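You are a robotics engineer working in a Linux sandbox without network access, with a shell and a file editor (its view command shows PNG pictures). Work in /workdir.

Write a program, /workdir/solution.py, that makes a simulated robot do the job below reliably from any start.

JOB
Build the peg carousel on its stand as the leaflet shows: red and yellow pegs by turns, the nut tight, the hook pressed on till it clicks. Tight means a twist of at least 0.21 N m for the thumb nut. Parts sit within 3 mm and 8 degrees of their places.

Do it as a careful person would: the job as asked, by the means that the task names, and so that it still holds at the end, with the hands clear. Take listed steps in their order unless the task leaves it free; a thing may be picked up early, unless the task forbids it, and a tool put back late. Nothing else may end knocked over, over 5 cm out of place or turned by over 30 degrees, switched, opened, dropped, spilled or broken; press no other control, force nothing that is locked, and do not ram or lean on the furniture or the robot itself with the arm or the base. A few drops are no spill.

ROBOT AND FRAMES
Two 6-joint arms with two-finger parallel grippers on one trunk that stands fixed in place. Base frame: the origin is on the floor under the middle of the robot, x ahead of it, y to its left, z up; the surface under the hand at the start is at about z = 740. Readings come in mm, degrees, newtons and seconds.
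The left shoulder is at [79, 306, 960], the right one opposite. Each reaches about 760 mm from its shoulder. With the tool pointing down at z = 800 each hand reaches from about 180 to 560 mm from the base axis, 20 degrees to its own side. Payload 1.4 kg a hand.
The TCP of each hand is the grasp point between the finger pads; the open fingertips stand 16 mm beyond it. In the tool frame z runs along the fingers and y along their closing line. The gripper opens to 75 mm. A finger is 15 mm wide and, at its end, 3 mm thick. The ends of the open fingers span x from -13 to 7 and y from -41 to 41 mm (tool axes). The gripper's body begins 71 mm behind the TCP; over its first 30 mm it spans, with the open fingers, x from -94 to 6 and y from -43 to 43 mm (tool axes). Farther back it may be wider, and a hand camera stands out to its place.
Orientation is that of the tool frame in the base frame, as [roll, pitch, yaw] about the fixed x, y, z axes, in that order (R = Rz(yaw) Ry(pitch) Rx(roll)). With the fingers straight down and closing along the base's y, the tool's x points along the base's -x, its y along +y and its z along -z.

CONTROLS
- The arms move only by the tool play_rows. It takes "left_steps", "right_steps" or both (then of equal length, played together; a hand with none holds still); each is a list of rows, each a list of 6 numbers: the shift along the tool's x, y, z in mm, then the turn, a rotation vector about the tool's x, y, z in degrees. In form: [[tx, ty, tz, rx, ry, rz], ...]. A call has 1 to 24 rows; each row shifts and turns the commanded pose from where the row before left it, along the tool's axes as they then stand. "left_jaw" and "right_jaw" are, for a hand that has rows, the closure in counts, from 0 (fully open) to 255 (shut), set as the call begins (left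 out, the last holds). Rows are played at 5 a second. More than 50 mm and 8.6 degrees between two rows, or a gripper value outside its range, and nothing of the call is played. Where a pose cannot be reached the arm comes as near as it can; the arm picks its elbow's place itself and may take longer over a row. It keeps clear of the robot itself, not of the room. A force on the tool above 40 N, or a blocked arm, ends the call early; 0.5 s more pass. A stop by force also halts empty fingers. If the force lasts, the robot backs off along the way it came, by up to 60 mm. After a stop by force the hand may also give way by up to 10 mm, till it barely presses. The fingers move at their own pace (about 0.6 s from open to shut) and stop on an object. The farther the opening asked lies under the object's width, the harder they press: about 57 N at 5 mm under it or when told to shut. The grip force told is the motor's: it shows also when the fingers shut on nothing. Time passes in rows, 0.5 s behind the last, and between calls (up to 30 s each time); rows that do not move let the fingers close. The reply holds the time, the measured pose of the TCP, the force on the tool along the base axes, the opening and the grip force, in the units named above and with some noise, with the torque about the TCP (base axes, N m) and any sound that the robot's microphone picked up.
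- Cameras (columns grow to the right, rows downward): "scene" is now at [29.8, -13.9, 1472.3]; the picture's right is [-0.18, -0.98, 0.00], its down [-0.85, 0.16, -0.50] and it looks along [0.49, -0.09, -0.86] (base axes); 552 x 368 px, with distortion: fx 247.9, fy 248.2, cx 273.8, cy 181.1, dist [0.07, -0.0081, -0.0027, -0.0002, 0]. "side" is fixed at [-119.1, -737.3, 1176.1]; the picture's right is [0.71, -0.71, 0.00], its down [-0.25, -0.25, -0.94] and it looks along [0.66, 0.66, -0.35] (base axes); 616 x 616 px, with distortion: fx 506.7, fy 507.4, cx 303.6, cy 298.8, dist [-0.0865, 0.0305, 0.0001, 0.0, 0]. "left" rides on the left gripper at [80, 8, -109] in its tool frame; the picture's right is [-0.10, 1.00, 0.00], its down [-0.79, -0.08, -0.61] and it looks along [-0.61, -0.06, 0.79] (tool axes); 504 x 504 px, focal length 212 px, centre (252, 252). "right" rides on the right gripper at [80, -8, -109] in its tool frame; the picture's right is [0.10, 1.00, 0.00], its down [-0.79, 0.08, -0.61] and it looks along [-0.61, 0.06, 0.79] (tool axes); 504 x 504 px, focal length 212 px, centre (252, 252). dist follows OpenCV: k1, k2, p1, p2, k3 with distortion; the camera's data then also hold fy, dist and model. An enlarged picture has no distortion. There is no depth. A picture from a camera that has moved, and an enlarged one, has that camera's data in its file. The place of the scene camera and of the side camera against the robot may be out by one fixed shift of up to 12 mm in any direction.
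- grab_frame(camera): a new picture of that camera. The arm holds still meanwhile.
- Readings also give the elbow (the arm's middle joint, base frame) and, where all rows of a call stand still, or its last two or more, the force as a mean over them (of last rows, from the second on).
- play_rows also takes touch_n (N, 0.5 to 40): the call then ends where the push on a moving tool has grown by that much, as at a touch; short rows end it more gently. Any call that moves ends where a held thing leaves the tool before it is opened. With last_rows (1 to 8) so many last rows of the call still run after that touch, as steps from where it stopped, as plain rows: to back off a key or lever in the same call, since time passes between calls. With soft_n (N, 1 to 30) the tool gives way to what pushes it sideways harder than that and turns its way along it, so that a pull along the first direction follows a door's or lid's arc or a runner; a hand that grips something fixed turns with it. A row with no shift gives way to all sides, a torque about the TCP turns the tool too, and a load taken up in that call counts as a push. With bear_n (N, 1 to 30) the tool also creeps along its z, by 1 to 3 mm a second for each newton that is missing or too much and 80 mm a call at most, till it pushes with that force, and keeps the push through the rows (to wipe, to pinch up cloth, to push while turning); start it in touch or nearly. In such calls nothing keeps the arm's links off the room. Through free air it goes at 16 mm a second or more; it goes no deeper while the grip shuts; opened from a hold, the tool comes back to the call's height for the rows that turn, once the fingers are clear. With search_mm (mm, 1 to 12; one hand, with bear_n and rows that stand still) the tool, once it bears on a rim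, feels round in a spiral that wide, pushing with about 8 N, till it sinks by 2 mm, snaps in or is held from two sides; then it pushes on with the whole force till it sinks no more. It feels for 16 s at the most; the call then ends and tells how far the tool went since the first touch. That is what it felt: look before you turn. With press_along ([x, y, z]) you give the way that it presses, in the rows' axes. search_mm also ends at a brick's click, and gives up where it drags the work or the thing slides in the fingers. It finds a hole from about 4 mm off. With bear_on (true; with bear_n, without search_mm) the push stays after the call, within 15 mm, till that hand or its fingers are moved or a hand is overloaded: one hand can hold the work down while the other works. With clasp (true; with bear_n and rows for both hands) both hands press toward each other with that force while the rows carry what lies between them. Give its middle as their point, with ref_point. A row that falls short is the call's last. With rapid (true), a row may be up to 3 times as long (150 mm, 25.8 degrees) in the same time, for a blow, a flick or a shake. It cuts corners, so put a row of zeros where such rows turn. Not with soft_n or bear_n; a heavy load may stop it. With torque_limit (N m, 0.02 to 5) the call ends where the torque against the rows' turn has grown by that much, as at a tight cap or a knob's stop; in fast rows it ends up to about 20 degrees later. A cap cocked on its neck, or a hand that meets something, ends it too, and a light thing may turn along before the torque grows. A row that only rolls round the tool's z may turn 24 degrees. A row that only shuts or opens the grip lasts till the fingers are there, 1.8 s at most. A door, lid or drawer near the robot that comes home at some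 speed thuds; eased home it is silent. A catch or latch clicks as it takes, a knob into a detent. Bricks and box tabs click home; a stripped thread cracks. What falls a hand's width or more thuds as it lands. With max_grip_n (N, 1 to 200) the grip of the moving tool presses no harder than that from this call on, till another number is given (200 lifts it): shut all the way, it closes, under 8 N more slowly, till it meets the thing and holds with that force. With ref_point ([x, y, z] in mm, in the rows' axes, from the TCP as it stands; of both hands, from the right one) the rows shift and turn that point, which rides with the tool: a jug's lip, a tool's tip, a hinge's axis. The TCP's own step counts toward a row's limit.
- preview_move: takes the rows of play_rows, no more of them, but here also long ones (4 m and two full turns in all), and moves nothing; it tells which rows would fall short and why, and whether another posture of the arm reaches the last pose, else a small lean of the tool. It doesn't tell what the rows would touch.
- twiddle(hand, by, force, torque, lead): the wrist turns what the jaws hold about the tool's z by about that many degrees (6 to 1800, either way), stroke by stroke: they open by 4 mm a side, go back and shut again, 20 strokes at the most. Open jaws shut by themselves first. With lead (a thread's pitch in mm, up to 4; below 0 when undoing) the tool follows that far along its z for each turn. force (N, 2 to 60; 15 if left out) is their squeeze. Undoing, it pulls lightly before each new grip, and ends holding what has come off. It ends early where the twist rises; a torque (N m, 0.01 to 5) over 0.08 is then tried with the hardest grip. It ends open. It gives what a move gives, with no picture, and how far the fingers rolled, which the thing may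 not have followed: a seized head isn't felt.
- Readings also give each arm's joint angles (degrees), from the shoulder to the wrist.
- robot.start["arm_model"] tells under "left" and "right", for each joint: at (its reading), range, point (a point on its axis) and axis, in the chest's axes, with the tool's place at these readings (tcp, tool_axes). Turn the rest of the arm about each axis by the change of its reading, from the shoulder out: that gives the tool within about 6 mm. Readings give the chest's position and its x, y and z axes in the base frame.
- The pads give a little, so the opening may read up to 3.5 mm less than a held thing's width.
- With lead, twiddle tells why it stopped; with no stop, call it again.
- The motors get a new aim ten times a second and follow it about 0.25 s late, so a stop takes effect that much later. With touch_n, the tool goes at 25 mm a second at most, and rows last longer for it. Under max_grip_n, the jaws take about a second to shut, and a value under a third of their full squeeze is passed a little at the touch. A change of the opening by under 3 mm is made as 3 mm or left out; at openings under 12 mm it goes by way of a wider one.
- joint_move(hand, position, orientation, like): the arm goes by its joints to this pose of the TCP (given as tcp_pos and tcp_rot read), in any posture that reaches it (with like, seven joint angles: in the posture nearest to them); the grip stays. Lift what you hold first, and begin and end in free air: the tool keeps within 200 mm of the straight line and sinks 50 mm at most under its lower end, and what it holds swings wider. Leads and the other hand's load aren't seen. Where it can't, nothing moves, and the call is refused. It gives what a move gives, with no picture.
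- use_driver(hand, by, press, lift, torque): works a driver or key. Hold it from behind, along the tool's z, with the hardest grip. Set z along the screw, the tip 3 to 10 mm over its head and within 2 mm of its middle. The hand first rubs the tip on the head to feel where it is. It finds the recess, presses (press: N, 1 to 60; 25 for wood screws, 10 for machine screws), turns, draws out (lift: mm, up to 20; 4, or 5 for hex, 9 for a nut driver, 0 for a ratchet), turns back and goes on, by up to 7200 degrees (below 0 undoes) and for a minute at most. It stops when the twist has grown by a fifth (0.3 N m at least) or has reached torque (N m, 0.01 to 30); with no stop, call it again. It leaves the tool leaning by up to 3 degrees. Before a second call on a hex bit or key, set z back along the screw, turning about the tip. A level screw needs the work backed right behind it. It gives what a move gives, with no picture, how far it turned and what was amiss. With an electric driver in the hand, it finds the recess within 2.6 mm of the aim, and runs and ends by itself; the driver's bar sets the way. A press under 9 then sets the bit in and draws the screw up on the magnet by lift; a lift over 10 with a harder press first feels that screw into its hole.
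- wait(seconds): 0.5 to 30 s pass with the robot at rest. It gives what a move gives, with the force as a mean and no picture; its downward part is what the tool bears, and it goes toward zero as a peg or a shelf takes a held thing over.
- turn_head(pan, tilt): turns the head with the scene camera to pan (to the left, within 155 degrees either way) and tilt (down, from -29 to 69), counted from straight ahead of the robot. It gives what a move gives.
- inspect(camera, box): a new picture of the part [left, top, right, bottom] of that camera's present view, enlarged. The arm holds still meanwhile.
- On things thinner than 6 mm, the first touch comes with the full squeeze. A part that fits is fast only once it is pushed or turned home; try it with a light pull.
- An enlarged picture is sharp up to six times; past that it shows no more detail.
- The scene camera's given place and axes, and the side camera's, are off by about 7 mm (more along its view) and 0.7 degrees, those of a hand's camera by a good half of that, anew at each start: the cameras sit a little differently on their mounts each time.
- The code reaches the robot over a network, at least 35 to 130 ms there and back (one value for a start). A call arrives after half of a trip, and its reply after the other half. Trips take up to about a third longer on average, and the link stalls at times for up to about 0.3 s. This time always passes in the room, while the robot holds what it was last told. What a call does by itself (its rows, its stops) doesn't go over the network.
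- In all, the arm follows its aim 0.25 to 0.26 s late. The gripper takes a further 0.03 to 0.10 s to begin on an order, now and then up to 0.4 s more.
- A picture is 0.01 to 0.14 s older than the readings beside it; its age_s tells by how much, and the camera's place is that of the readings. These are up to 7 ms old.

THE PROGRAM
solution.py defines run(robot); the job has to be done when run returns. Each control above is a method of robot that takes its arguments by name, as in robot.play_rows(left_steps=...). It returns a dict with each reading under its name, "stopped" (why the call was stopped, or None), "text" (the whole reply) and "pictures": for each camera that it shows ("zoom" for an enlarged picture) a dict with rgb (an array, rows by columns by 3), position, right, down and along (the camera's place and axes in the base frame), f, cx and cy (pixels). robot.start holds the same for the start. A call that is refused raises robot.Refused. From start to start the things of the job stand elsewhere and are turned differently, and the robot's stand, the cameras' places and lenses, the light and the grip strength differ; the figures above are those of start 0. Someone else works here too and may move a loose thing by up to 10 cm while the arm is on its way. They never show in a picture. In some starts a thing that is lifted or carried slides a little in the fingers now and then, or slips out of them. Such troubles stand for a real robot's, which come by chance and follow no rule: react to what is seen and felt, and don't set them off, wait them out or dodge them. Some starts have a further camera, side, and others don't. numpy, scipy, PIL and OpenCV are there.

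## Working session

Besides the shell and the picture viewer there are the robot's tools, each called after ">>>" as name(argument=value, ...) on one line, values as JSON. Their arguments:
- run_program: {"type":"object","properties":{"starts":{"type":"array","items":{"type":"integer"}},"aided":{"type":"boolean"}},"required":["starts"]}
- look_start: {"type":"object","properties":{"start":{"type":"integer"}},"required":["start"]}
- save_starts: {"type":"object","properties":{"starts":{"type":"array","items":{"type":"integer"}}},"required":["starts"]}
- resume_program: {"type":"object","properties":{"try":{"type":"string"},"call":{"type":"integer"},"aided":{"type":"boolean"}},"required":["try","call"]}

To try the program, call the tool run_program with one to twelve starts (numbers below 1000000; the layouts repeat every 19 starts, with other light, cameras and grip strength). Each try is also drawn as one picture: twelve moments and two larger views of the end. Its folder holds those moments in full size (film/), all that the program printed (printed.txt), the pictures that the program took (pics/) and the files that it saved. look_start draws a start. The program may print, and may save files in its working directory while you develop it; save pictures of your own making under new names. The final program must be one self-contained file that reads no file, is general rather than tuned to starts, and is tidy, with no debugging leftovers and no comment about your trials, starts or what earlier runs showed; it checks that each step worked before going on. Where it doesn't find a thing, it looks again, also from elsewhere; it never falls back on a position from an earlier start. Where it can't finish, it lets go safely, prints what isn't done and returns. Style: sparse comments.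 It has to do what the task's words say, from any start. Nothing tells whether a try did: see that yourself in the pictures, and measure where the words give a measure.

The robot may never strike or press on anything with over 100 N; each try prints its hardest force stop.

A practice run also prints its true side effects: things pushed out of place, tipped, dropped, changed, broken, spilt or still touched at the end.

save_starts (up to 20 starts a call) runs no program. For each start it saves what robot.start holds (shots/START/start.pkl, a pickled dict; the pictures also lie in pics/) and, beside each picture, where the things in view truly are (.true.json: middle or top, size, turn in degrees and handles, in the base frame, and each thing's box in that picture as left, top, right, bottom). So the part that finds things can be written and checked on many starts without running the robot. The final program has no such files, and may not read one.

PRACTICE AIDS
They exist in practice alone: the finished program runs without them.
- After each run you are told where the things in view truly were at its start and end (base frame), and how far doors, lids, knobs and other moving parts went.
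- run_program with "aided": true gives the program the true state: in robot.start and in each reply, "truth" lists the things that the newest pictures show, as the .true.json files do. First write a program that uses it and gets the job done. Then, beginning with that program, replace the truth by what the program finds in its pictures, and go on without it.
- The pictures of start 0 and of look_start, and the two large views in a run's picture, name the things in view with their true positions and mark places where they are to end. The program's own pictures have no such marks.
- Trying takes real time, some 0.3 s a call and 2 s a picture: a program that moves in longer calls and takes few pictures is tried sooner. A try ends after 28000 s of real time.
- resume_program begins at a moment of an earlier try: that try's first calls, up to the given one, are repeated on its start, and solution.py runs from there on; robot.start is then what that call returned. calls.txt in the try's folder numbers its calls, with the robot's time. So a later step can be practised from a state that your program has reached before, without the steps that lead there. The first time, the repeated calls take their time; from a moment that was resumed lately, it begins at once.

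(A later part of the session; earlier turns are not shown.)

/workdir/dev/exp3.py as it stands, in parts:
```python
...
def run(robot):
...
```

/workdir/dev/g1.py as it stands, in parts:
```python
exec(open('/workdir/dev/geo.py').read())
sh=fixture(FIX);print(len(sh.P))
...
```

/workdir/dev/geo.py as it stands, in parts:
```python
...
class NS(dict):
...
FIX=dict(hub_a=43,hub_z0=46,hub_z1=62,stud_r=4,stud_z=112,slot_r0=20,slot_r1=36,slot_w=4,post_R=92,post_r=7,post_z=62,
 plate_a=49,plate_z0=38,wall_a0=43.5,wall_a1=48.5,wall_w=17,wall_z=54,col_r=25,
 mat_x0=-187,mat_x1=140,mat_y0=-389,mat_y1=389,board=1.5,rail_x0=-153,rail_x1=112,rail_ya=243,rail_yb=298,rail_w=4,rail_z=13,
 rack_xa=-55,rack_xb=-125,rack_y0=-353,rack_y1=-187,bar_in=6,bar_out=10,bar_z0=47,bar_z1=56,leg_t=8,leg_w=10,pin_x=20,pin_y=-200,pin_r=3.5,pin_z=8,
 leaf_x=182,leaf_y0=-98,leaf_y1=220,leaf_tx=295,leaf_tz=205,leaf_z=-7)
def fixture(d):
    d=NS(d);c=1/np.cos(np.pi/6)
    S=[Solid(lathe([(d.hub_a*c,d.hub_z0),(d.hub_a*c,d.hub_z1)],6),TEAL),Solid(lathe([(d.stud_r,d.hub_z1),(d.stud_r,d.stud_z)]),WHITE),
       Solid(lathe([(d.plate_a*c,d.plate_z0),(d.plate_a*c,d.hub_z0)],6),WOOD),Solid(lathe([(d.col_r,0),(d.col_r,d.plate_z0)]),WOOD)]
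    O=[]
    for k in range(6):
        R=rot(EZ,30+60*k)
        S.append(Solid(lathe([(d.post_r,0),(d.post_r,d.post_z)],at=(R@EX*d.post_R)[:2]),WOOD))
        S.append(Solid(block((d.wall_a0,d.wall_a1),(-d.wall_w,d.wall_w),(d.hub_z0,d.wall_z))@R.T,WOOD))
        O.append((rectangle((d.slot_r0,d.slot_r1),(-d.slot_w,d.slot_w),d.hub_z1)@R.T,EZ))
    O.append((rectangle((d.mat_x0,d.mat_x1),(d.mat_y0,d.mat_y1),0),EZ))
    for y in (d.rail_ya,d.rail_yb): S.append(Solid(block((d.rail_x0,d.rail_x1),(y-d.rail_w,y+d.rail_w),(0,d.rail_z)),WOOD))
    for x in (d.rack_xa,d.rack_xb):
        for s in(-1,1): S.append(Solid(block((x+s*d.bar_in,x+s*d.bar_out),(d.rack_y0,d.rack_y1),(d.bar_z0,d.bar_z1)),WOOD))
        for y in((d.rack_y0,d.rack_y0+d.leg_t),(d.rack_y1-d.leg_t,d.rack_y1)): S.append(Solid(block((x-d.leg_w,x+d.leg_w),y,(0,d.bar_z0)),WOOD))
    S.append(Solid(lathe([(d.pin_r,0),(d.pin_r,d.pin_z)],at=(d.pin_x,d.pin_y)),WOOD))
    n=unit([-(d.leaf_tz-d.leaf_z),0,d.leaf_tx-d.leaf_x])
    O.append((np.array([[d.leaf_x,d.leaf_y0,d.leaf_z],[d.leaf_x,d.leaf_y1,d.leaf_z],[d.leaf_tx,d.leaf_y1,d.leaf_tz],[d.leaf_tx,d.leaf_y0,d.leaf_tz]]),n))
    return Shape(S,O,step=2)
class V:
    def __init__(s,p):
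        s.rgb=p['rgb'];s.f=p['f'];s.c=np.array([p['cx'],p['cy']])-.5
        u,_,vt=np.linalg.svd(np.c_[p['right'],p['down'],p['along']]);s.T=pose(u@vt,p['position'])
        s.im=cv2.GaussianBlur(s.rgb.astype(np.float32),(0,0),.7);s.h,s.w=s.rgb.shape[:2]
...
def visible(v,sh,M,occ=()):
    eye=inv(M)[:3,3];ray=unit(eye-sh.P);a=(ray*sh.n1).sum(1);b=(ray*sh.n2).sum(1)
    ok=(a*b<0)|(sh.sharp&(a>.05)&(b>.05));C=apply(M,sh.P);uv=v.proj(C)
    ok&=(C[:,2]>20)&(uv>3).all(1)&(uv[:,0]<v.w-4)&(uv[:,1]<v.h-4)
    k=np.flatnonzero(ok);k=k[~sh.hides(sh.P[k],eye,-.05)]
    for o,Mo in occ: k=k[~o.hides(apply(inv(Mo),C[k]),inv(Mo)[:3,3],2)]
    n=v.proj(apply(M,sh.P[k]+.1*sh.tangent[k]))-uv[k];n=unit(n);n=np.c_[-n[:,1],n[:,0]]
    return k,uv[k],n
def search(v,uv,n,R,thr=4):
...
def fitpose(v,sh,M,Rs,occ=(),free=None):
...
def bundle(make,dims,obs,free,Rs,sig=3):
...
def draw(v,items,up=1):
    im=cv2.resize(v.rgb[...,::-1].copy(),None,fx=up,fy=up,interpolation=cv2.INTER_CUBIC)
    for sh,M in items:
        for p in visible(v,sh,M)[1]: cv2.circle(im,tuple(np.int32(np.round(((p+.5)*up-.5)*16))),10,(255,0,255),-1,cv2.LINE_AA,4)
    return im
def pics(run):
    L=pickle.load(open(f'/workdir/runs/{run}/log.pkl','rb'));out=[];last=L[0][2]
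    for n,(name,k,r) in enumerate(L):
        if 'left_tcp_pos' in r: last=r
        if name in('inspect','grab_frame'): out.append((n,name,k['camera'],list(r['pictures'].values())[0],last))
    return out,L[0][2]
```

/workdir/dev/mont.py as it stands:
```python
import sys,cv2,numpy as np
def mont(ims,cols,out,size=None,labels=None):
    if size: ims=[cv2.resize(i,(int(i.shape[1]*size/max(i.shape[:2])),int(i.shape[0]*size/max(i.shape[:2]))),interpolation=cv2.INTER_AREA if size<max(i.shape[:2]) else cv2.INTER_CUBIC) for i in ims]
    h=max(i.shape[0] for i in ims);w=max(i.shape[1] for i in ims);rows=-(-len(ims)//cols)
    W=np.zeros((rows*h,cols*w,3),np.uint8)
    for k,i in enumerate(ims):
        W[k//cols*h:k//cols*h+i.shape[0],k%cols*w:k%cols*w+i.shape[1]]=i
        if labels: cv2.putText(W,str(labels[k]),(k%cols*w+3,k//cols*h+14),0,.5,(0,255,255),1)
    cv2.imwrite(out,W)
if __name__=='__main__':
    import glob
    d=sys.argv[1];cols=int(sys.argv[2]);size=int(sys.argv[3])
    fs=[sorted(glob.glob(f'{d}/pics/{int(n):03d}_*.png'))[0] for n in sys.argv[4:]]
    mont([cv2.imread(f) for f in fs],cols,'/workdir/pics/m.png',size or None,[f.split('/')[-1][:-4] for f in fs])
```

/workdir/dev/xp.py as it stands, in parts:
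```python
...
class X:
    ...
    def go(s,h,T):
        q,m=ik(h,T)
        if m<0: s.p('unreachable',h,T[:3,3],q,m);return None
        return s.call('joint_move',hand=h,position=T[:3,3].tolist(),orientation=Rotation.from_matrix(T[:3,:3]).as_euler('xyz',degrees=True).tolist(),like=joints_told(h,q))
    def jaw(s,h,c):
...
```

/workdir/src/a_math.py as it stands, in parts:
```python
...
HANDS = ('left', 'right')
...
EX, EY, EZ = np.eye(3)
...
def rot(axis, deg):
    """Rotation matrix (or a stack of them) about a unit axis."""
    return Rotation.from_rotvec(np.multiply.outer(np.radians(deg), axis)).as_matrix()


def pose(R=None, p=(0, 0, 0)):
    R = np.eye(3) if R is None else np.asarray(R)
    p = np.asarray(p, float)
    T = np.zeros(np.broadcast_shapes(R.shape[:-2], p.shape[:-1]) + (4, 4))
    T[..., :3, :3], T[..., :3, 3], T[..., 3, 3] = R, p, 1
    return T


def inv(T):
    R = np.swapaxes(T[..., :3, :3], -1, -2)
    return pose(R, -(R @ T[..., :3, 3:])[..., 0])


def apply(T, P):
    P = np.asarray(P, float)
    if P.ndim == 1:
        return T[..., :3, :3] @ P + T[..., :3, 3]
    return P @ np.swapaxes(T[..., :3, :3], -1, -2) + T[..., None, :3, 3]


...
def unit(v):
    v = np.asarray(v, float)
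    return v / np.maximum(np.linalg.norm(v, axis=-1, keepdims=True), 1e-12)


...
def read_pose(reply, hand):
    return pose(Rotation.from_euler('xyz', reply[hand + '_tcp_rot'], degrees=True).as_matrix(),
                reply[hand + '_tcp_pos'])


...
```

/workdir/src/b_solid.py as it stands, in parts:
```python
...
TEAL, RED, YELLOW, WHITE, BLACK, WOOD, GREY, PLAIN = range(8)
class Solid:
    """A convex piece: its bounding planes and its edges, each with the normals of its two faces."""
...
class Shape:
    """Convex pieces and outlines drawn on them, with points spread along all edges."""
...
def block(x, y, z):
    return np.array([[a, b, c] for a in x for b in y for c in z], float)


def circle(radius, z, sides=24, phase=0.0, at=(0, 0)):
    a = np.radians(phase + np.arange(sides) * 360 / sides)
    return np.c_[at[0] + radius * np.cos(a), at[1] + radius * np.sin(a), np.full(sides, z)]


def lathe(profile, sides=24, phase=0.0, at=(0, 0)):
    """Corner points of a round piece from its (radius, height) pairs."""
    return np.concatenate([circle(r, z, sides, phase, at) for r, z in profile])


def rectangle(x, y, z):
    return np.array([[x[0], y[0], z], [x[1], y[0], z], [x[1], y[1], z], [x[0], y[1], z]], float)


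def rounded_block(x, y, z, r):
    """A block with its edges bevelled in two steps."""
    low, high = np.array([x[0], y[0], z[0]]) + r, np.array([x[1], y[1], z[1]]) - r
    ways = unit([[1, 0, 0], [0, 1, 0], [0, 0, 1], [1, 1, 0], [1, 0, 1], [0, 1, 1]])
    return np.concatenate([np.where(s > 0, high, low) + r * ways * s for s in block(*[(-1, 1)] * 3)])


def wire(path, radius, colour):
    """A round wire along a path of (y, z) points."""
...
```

View /workdir/pics/m.png

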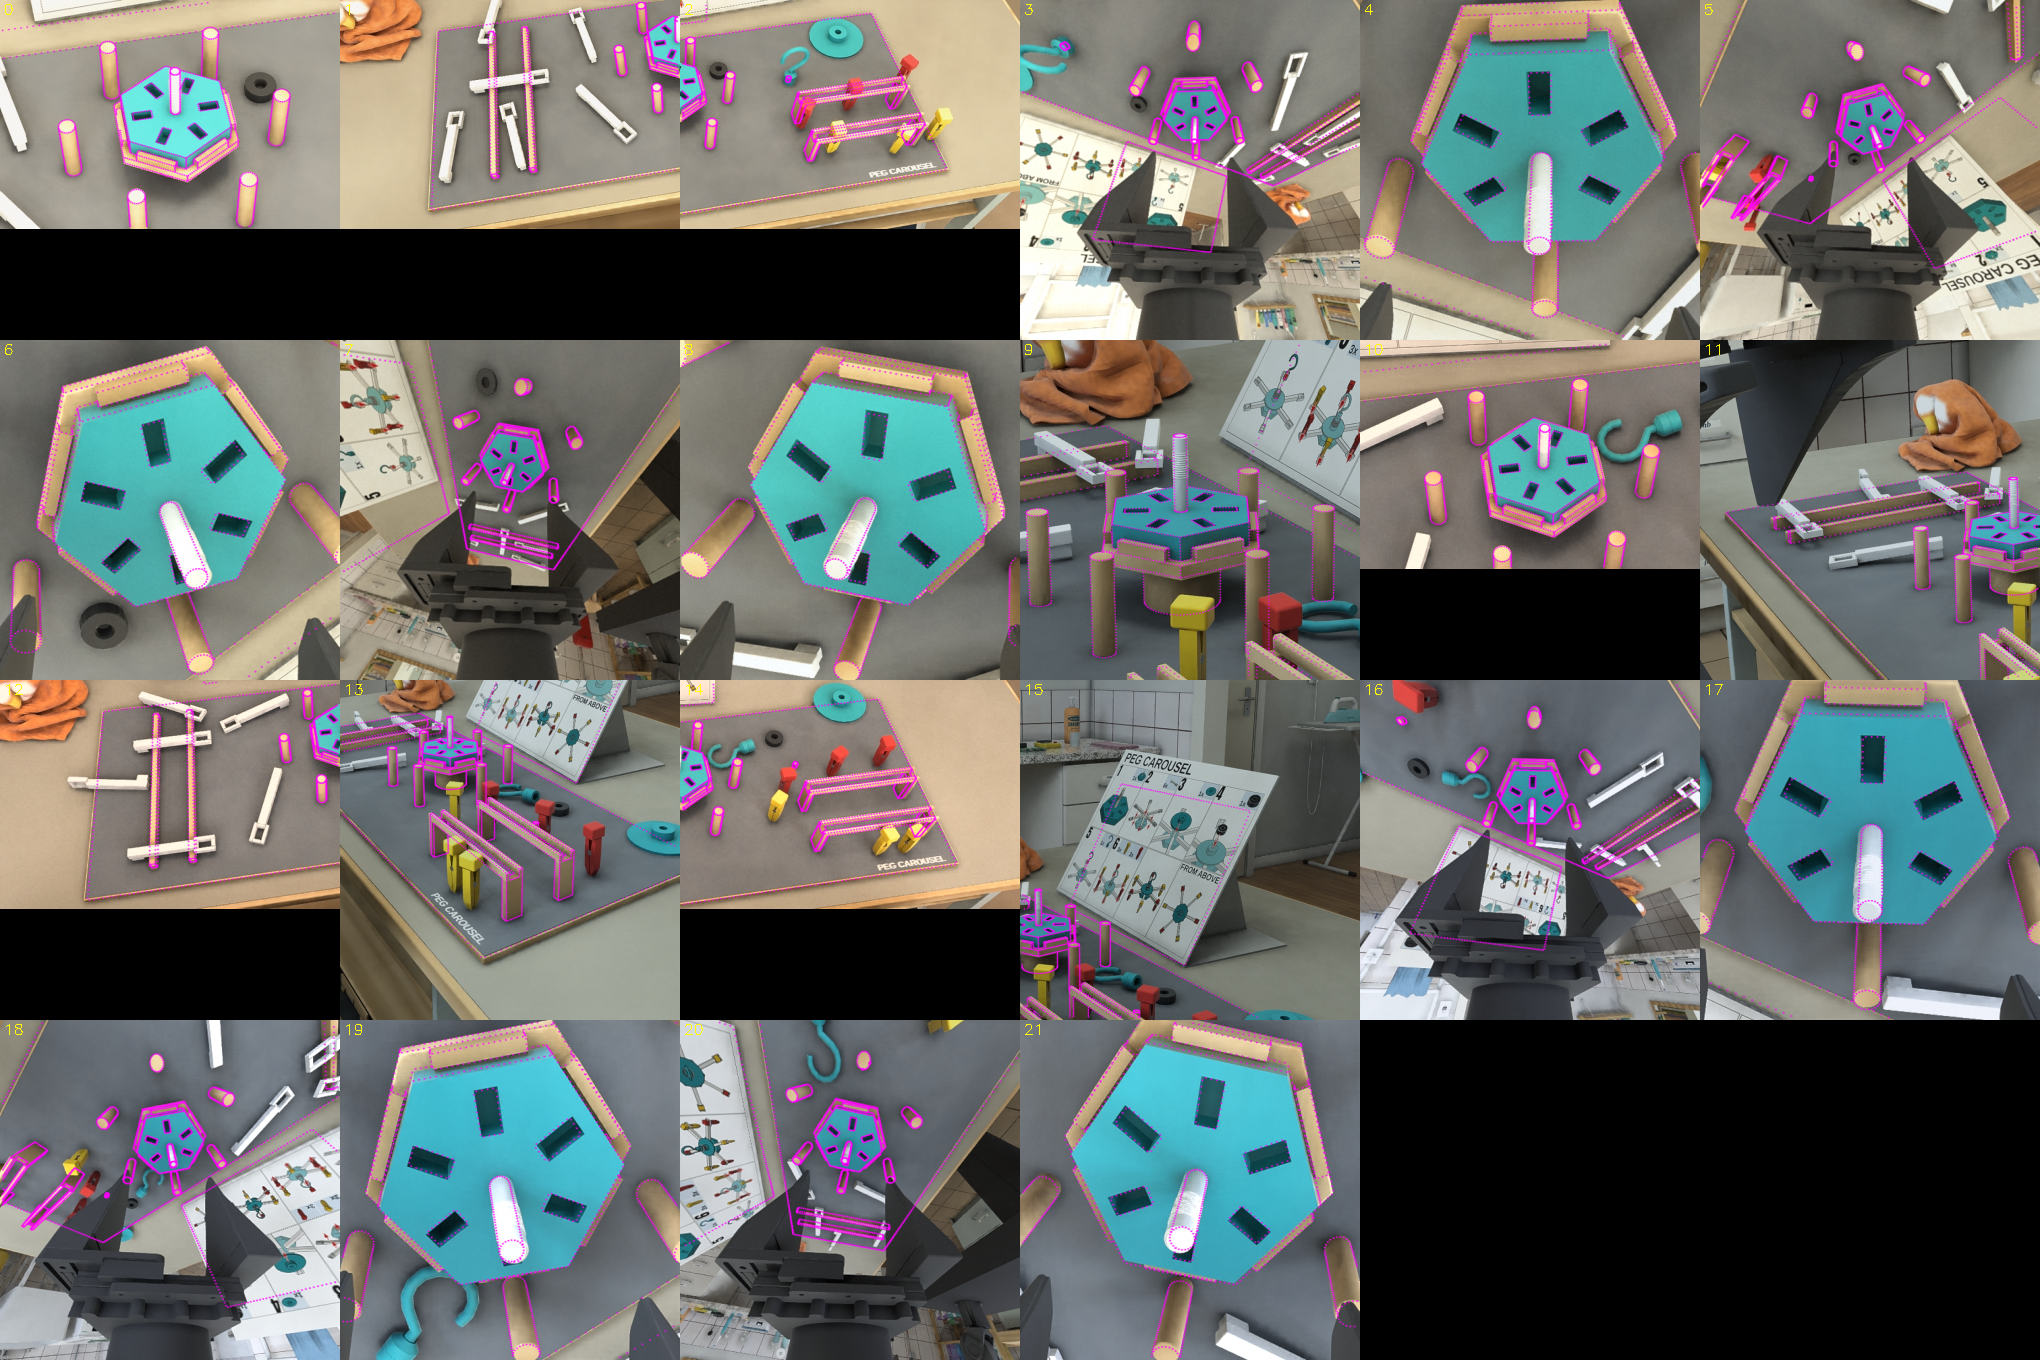

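```bash
cd /workdir; python3 - <<'E'
s=open('dev/geo.py').read()
s=s.replace("    n=unit([-(d.leaf_tz-d.leaf_z),0,d.leaf_tx-d.leaf_x])\n","").replace("    O.append((np.array([[d.leaf_x,d.leaf_y0,d.leaf_z],[d.leaf_x,d.leaf_y1,d.leaf_z],[d.leaf_tx,d.leaf_y1,d.leaf_tz],[d.leaf_tx,d.leaf_y0,d.leaf_tz]]),n))\n","")
s=s.replace(",\n leaf_x=182,leaf_y0=-98,leaf_y1=220,leaf_tx=295,leaf_tz=205,leaf_z=-7)",")")
open('dev/geo.py','w').write(s)
E
cat > dev/g2.py <<'E'
exec(open('/workdir/dev/geo.py').read())
Ms=pickle.load(open('/workdir/dev/g1.pkl','rb'));obs=[]
body=Shape([Solid(block((-94,8),(-65,65),(-150,-52)),GREY)]+[Solid(np.r_[block((-94,7),(s*37,s*62),(-52,-51)),block((-7,7),(s*37,s*41),(15,16))],GREY) for s in(-1,1)])
for run,hub in(('005_start0',[560,-100,749]),('005_start1',[510,-100,749])):
    P,st=pics(run)
    for n,name,cam,p,last in P:
        if not((name=='inspect' and n<=9 and not(cam=='side' and run=='005_start0')) or (cam=='right' and n<47 and (n<41 or run[-1]=='1'))): continue
        v=V(p);obs.append([v,Ms[len(obs)],[(body,inv(v.T)@read_pose(last,'right'))] if cam=='right' else []])
free=[f for f in FIX if f not in('board','pin_y','rack_xa','rack_xb')]
d=bundle(fixture,FIX,obs,free,[8,6,5,4,4,3,3,2,2])
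d=bundle(fixture,d,obs,[f for f in FIX if f not in('board','rack_xb')],[2,2])
sh=fixture(d)
mont([draw(obs[i][0],[(sh,obs[i][1])],1.5) for i in(8,9,13,11)],2,'/workdir/pics/m.png')
E
time python3 dev/g2.py
```

```text
hub_a=43.03 hub_z0=45.56 hub_z1=61.47 stud_r=4.89 stud_z=110.40 slot_r0=20.79 slot_r1=37.18 slot_w=4.19 post_R=91.97 post_r=6.99 post_z=60.99 plate_a=49.49 plate_z0=36.03 wall_a0=44.42 wall_a1=49.54 wall_w=17.05 wall_z=53.50 col_r=25.10 mat_x0=-185.90 mat_x1=141.83 mat_y0=-387.44(±0.2) mat_y1=387.70(±0.3) rail_x0=-154.30 rail_x1=114.97 rail_ya=240.31 rail_yb=295.39(±0.2) rail_w=3.95 rail_z=12.89 rack_y0=-355.07 rack_y1=-185.07 bar_in=6.67 bar_out=11.04 bar_z0=47.30 bar_z1=55.68 leg_t=7.84 leg_w=10.57 pin_x=19.90 pin_r=3.57 pin_z=7.17
inliers [0.94, 0.92, 0.87, 0.88, 0.89, 0.85, 0.91, 0.91, 0.91, 0.9, 0.93, 0.84, 0.9, 0.91, 0.88, 0.92, 0.9, 0.93, 0.87, 0.92, 0.94, 0.93]
hub_a=43.00 hub_z0=45.53 hub_z1=61.43 stud_r=4.88 stud_z=110.32 slot_r0=20.78 slot_r1=37.16 slot_w=4.18 post_R=91.91 post_r=6.99 post_z=60.94 plate_a=49.46 plate_z0=36.00 wall_a0=44.39 wall_a1=49.51 wall_w=17.04 wall_z=53.47 col_r=25.09 mat_x0=-185.82 mat_x1=141.74 mat_y0=-387.15(±0.3) mat_y1=387.44(±0.3) rail_x0=-154.19 rail_x1=114.92 rail_ya=240.15 rail_yb=295.19(±0.2) rail_w=3.95 rail_z=12.87 rack_xa=-55.05 rack_y0=-354.83(±0.2) rack_y1=-184.98 bar_in=6.67 bar_out=11.04 bar_z0=47.30 bar_z1=55.69 leg_t=7.83 leg_w=10.56 pin_x=19.86 pin_y=-199.76 pin_r=3.59 pin_z=7.13
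inliers [0.94, 0.92, 0.86, 0.88, 0.89, 0.85, 0.91, 0.9, 0.91, 0.9, 0.93, 0.89, 0.9, 0.9, 0.88, 0.92, 0.9, 0.93, 0.87, 0.92, 0.93, 0.93]
real	0m16.195s
user	0m17.634s
sys	0m0.216s
```

View /workdir/pics/m.png

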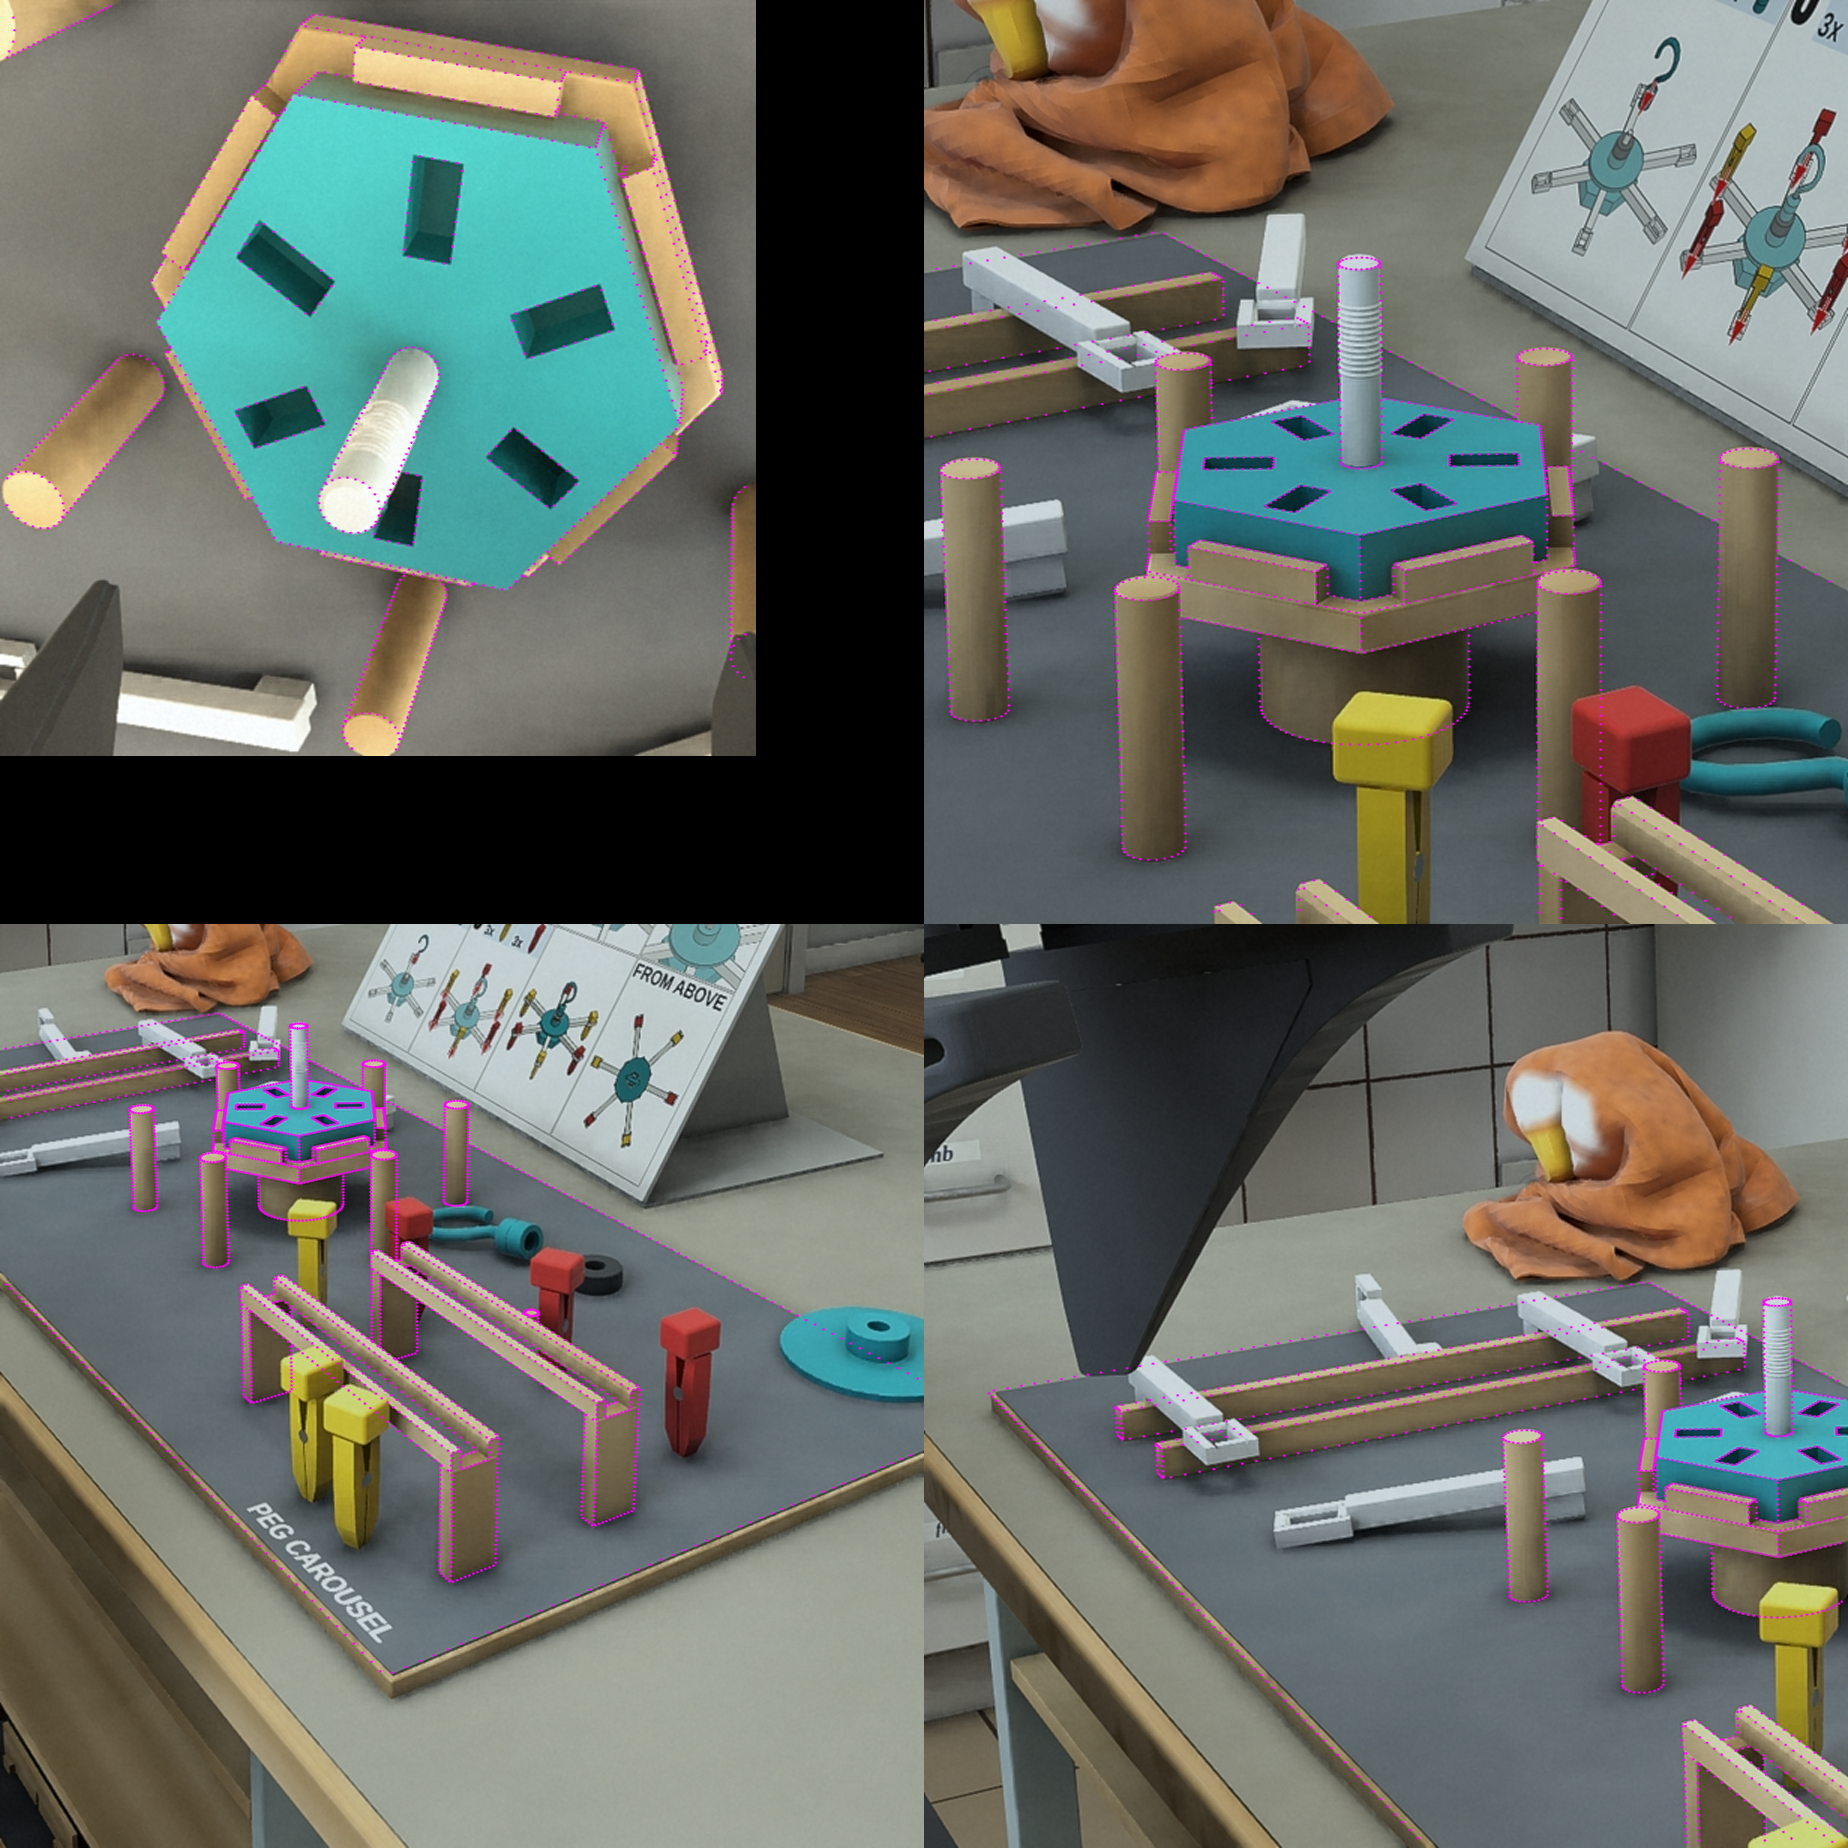

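```bash
cd /workdir; cat >> dev/geo.py <<'E'
ARM=dict(x0=-10,x1=82,w=6,h=12,tx=7.5,tw=3.5,tz=-10,tch=1,e0=79,e1=109,ew=11,ei=6.5,ez0=0,ez1=8,ee=104,r=.8)
def arm(d):
    d=NS(d)
    return Shape([Solid(rounded_block((d.x0,d.x1),(-d.w,d.w),(0,d.h),.8),WHITE,crease=50),Solid(np.r_[block((-d.tx,d.tx),(-d.tw,d.tw),(d.tz+d.tch,0)),rectangle((-d.tx+d.tch,d.tx-d.tch),(-d.tw+d.tch,d.tw-d.tch),d.tz)],WHITE,crease=50),
      *[Solid(block((d.e0,d.e1),(s*d.ei,s*d.ew),(d.ez0,d.ez1)),WHITE) for s in(-1,1)],Solid(block((d.ee,d.e1),(-d.ei,d.ei),(d.ez0,d.ez1)),WHITE)],step=1)
PEG=dict(hx=8.5,hy=10.5,hz=14.3,hr=2,bx=8,by=5,bxm=8.5,zm=-20,bxt=7.5,zt=-42,tx=3.5,ty=3.5,tz=-50)
def peg(d):
    d=NS(d);rc=lambda a,b,z:rectangle((-a,a),(-b,b),z)
    return Shape([Solid(rounded_block((-d.hx,d.hx),(-d.hy,d.hy),(0,d.hz),d.hr),RED,crease=50),Solid(np.r_[rc(d.bx,d.by,0),rc(d.bxm,d.by,d.zm),rc(d.bxt,d.by,d.zt),rc(d.tx,d.ty,d.tz)],RED)],step=1)
COVER=dict(R=46,t=4,r=15,h=16,hole=5.6)
def cover(d):
    d=NS(d);return Shape([Solid(lathe([(d.R,0),(d.R,d.t)],48),TEAL),Solid(lathe([(d.r,d.t),(d.r,d.h)],32),TEAL)],[(circle(d.hole,d.h),EZ)],step=1)
NUT=dict(R=14.2,h=11,hole=6)
def nut(d):
    d=NS(d);return Shape([Solid(lathe([(d.R,0),(d.R,d.h)],48),BLACK)],[(circle(d.hole,d.h),EZ)],step=1)
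HOOK=dict(R=10,z1=19,r2=5,z2=24,wr=3.3,zn=31,cr=21.3,cz=55.3,a0=-35,a1=215,cy=0)
def hook(d):
    d=NS(d);a=np.radians(np.linspace(d.a0,d.a1,11))
    return Shape([Solid(lathe([(d.R,0),(d.R,d.z1),(d.r2,d.z2)]),TEAL)]+wire(np.r_[[[0,d.z2],[0,d.zn]],np.c_[d.cy+d.cr*np.cos(a),d.cz+d.cr*np.sin(a)]],d.wr,TEAL),step=1)
E
cat > dev/g3.py <<'E'
exec(open('/workdir/dev/geo.py').read())
out={};ims=[];lab=[]
def best(v,sh,Ms):
    r=[]
    for M in Ms:
        k,uv,n=visible(v,sh,M)
        im=cv2.GaussianBlur(v.im,(0,0),1);g=np.hypot(np.linalg.norm(cv2.Sobel(im,-1,1,0),axis=2),np.linalg.norm(cv2.Sobel(im,-1,0,1),axis=2));g=cv2.GaussianBlur(np.minimum(g,150),(0,0),3)
        t=np.zeros((v.h+200,v.w+200),np.float32);t[100:-100,100:-100]=g;m=np.zeros((v.h,v.w),np.float32);m[uv[:,1].astype(int),uv[:,0].astype(int)]=1
        c=cv2.matchTemplate(t,m,cv2.TM_CCORR);y,x=np.unravel_index(c.argmax(),c.shape);z=apply(M,sh.centre)[2]
        M=pose(None,[(x-100)*z/v.f,(y-100)*z/v.f,0])@M
        M=fitpose(v,sh,M,[20,20,14,14,10,10,8,8,5,5,5,3,3]);k,uv,n=visible(v,sh,M);d,w=search(v,uv,n,3);r.append((np.mean((np.abs(d)<1.5)*w),M))
    return max(r,key=lambda a:a[0])[1]
for run in('005_start0','005_start1'):
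    P,st=pics(run);tr=st['truth'];get=lambda n:[t for t in tr if n in t['name']]
    Z=[p for p in P if p[1]=='inspect' and p[2] in HANDS][3:]
    T=[('nut',get('nut')[0])]*2+[('hook',get('hook')[0])]*2+[('cover',get('cover')[0])]*2+[('peg',t) for t in get('peg')[:4]]+[None]+[('arm',t) for t in get('arm')[:4] for _ in(0,1)]
    for z,t in zip(Z,T):
        if t is None: continue
        kind,t=t;sh=globals()[kind](globals()[kind.upper()]);v=V(z[3]);Rz=rot(EZ,t['yaw'])
        Rs=[Rz]
        if kind=='arm': Rs=[Rz@rot(EY,t['tilt'])] if t['tilt']<30 else [Rz@rot(EX,s) for s in(90,-90)]
        if kind=='hook': Rs=[Rz@rot(EZ,a) for a in(90,-90)] if t['tilt']<30 else [rot(EZ,t['yaw']+b)@rot(EY,96)@rot(EZ,a) for a in(0,180) for b in(0,90,180,270)]
        M=best(v,sh,[inv(v.T)@pose(R,t['centre']-R@sh.centre) for R in Rs])
        out.setdefault(kind,[]).append([v,M]);ims.append(draw(v,[(sh,M)]));lab.append(f'{kind}{len(out[kind])-1}')
pickle.dump(out,open('/workdir/dev/g3.pkl','wb'))
mont(ims,8,'/workdir/pics/m.png',250,lab)
E
time python3 dev/g3.py
```

```text
real	0m5.407s
user	0m4.975s
sys	0m0.589s
```

View /workdir/pics/m.png

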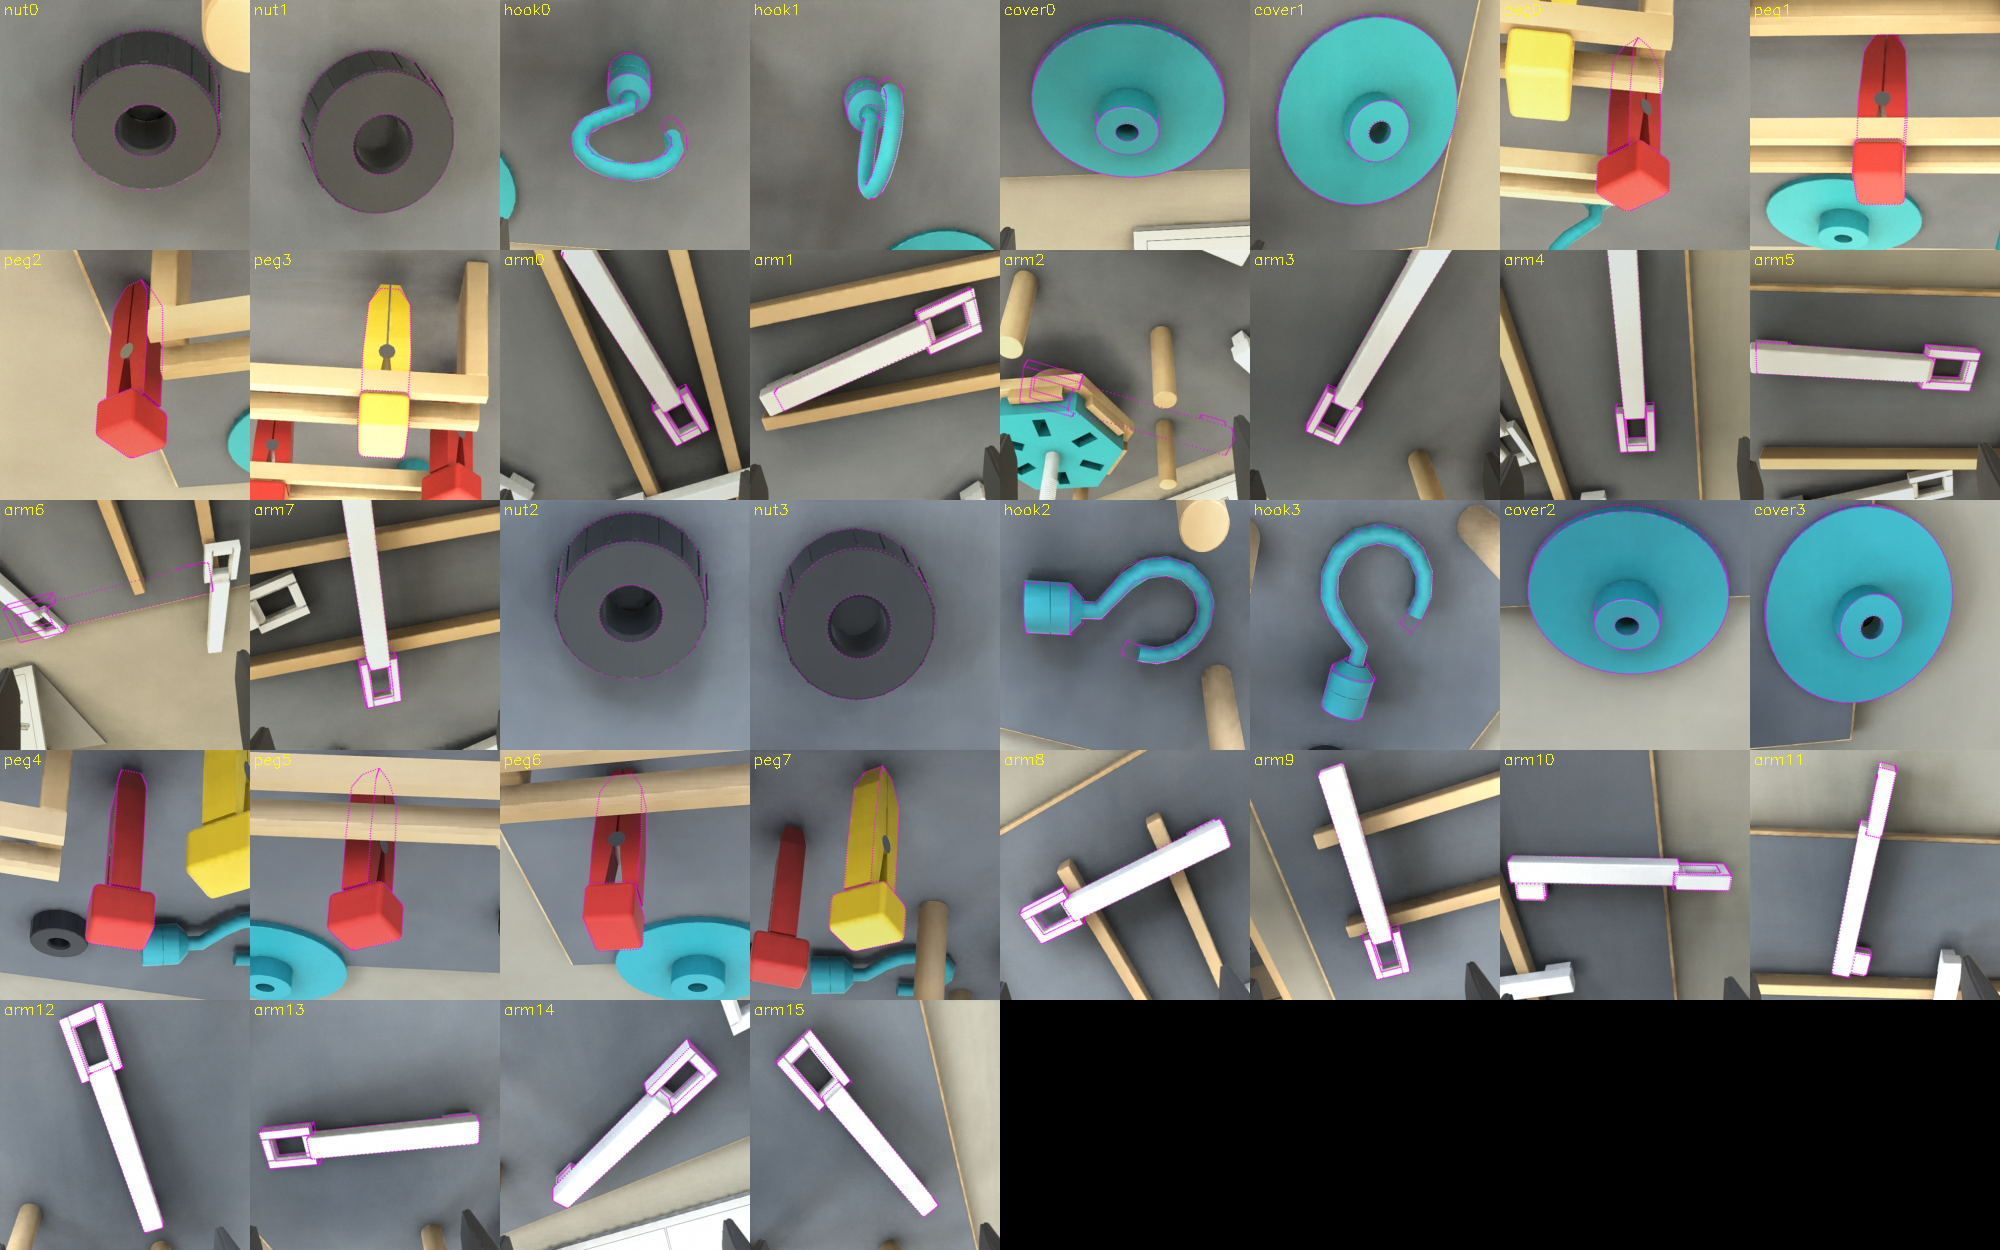

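```bash
cd /workdir; cat > dev/g4.py <<'E'
exec(open('/workdir/dev/geo.py').read())
L=pickle.load(open('/workdir/runs/005_start0/log.pkl','rb'))
for n in range(75,101):
    name,k,r=L[n]
    if name=='joint_move': print(n,k['hand'],np.array(k['position']),r[k['hand']+'_tcp_pos'],r['stopped'],r['text'][:60].replace('\n',' '))
    if name=='inspect': print(n,k)
O=pickle.load(open('/workdir/dev/g3.pkl','rb'))
A=[O['arm'][i] for i in (0,3,4,7,8,9,10,11,12,13,14,15)]
d=bundle(arm,ARM,A,[f for f in ARM if f not in('x0','e1','r','tch','tx')]+['tx'],[6,5,4,3,3,2,2])
p=bundle(peg,PEG,O['peg'],[f for f in PEG if f not in('hy','zm')],[8,6,5,4,3,3,2,2])
c=bundle(cover,COVER,O['cover'],['t','r','h','hole'],[6,4,3,2])
n=bundle(nut,NUT,O['nut'],['R','hole'],[6,4,3,2])
h=bundle(hook,{**HOOK,'a1':200},O['hook'],[f for f in HOOK if f not in('R',)],[10,8,6,5,4,3,3,2,2])
mont([draw(o[0],[(s,o[1])],1.3) for o,s in((O['arm'][10],arm(d)),(O['arm'][13],arm(d)),(O['arm'][8],arm(d)),(O['peg'][7],peg(p)),(O['peg'][3],peg(p)),(O['hook'][2],hook(h)))],3,'/workdir/pics/m.png')
E
time python3 dev/g4.py
```

```text
75 left [470. 165. 875.] [469.3, 164.1, 883.5] None time_s: 54.0 left_tcp_pos: [469.3, 164.1, 883.5] left_tcp_ro
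78 {'camera': 'left', 'box': [187, 109, 314, 236]}
79 left [470. 165. 875.] [471.1, 166.1, 871.3] None time_s: 56.3 left_tcp_pos: [471.1, 166.1, 871.3] left_tcp_ro
81 {'camera': 'left', 'box': [187, 119, 317, 249]}
82 left [472.45  34.78 874.34] [470.1, 37.0, 873.5] None time_s: 58.7 left_tcp_pos: [470.1, 37.0, 873.5] left_tcp_rot
85 {'camera': 'left', 'box': [188, 135, 317, 265]}
86 left [477.72  31.4  874.84] [478.7, 31.1, 869.7] None time_s: 61.1 left_tcp_pos: [478.7, 31.1, 869.7] left_tcp_rot
88 {'camera': 'left', 'box': [188, 117, 317, 246]}
89 left [469. 256. 875.] [467.1, 258.0, 866.8] None time_s: 63.4 left_tcp_pos: [467.1, 258.0, 866.8] left_tcp_ro
92 {'camera': 'left', 'box': [184, 123, 315, 254]}
93 left [469. 256. 875.] [468.1, 258.1, 870.5] None time_s: 65.7 left_tcp_pos: [468.1, 258.1, 870.5] left_tcp_ro
95 {'camera': 'left', 'box': [190, 120, 320, 251]}
96 left [544.86 170.83 881.52] [543.3, 174.4, 882.8] None time_s: 68.2 left_tcp_pos: [543.3, 174.4, 882.8] left_tcp_ro
99 {'camera': 'left', 'box': [186, 143, 316, 273]}
100 left [550.88 169.23 882.34] [552.7, 169.4, 879.7] None time_s: 70.6 left_tcp_pos: [552.7, 169.4, 879.7] left_tcp_ro
x1=82.59 w=6.03 h=11.57 tw=4.36 tz=-10.79 e0=79.96 ew=10.81 ei=5.77 ez0=-0.40 ez1=7.91 ee=104.71 tx=8.02
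inliers [0.81, 0.83, 0.88, 0.9, 0.79, 0.87, 0.77, 0.81, 0.73, 0.76, 0.76, 0.78]
hx=8.51 hz=14.01 hr=1.71 bx=8.60 by=5.05 bxm=8.57 bxt=7.57 zt=-40.53(±0.3) tx=3.61 ty=3.58 tz=-50.65(±0.3)
inliers [0.71, 0.71, 0.81, 0.77, 0.99, 0.65, 0.68, 0.9]
t=3.15 r=15.01 h=15.16 hole=5.40
inliers [0.92, 0.9, 0.94, 0.92]
R=14.91 hole=6.31
inliers [0.64, 0.7, 0.66, 0.67]
z1=17.51 r2=4.98 z2=22.48 wr=3.65 zn=29.33 cr=19.81 cz=55.10 a0=-50.14(±0.4) a1=199.87(±0.2) cy=0.05
inliers [0.97, 0.94, 0.93, 0.98]
real	0m3.351s
user	0m3.373s
sys	0m0.150s
```

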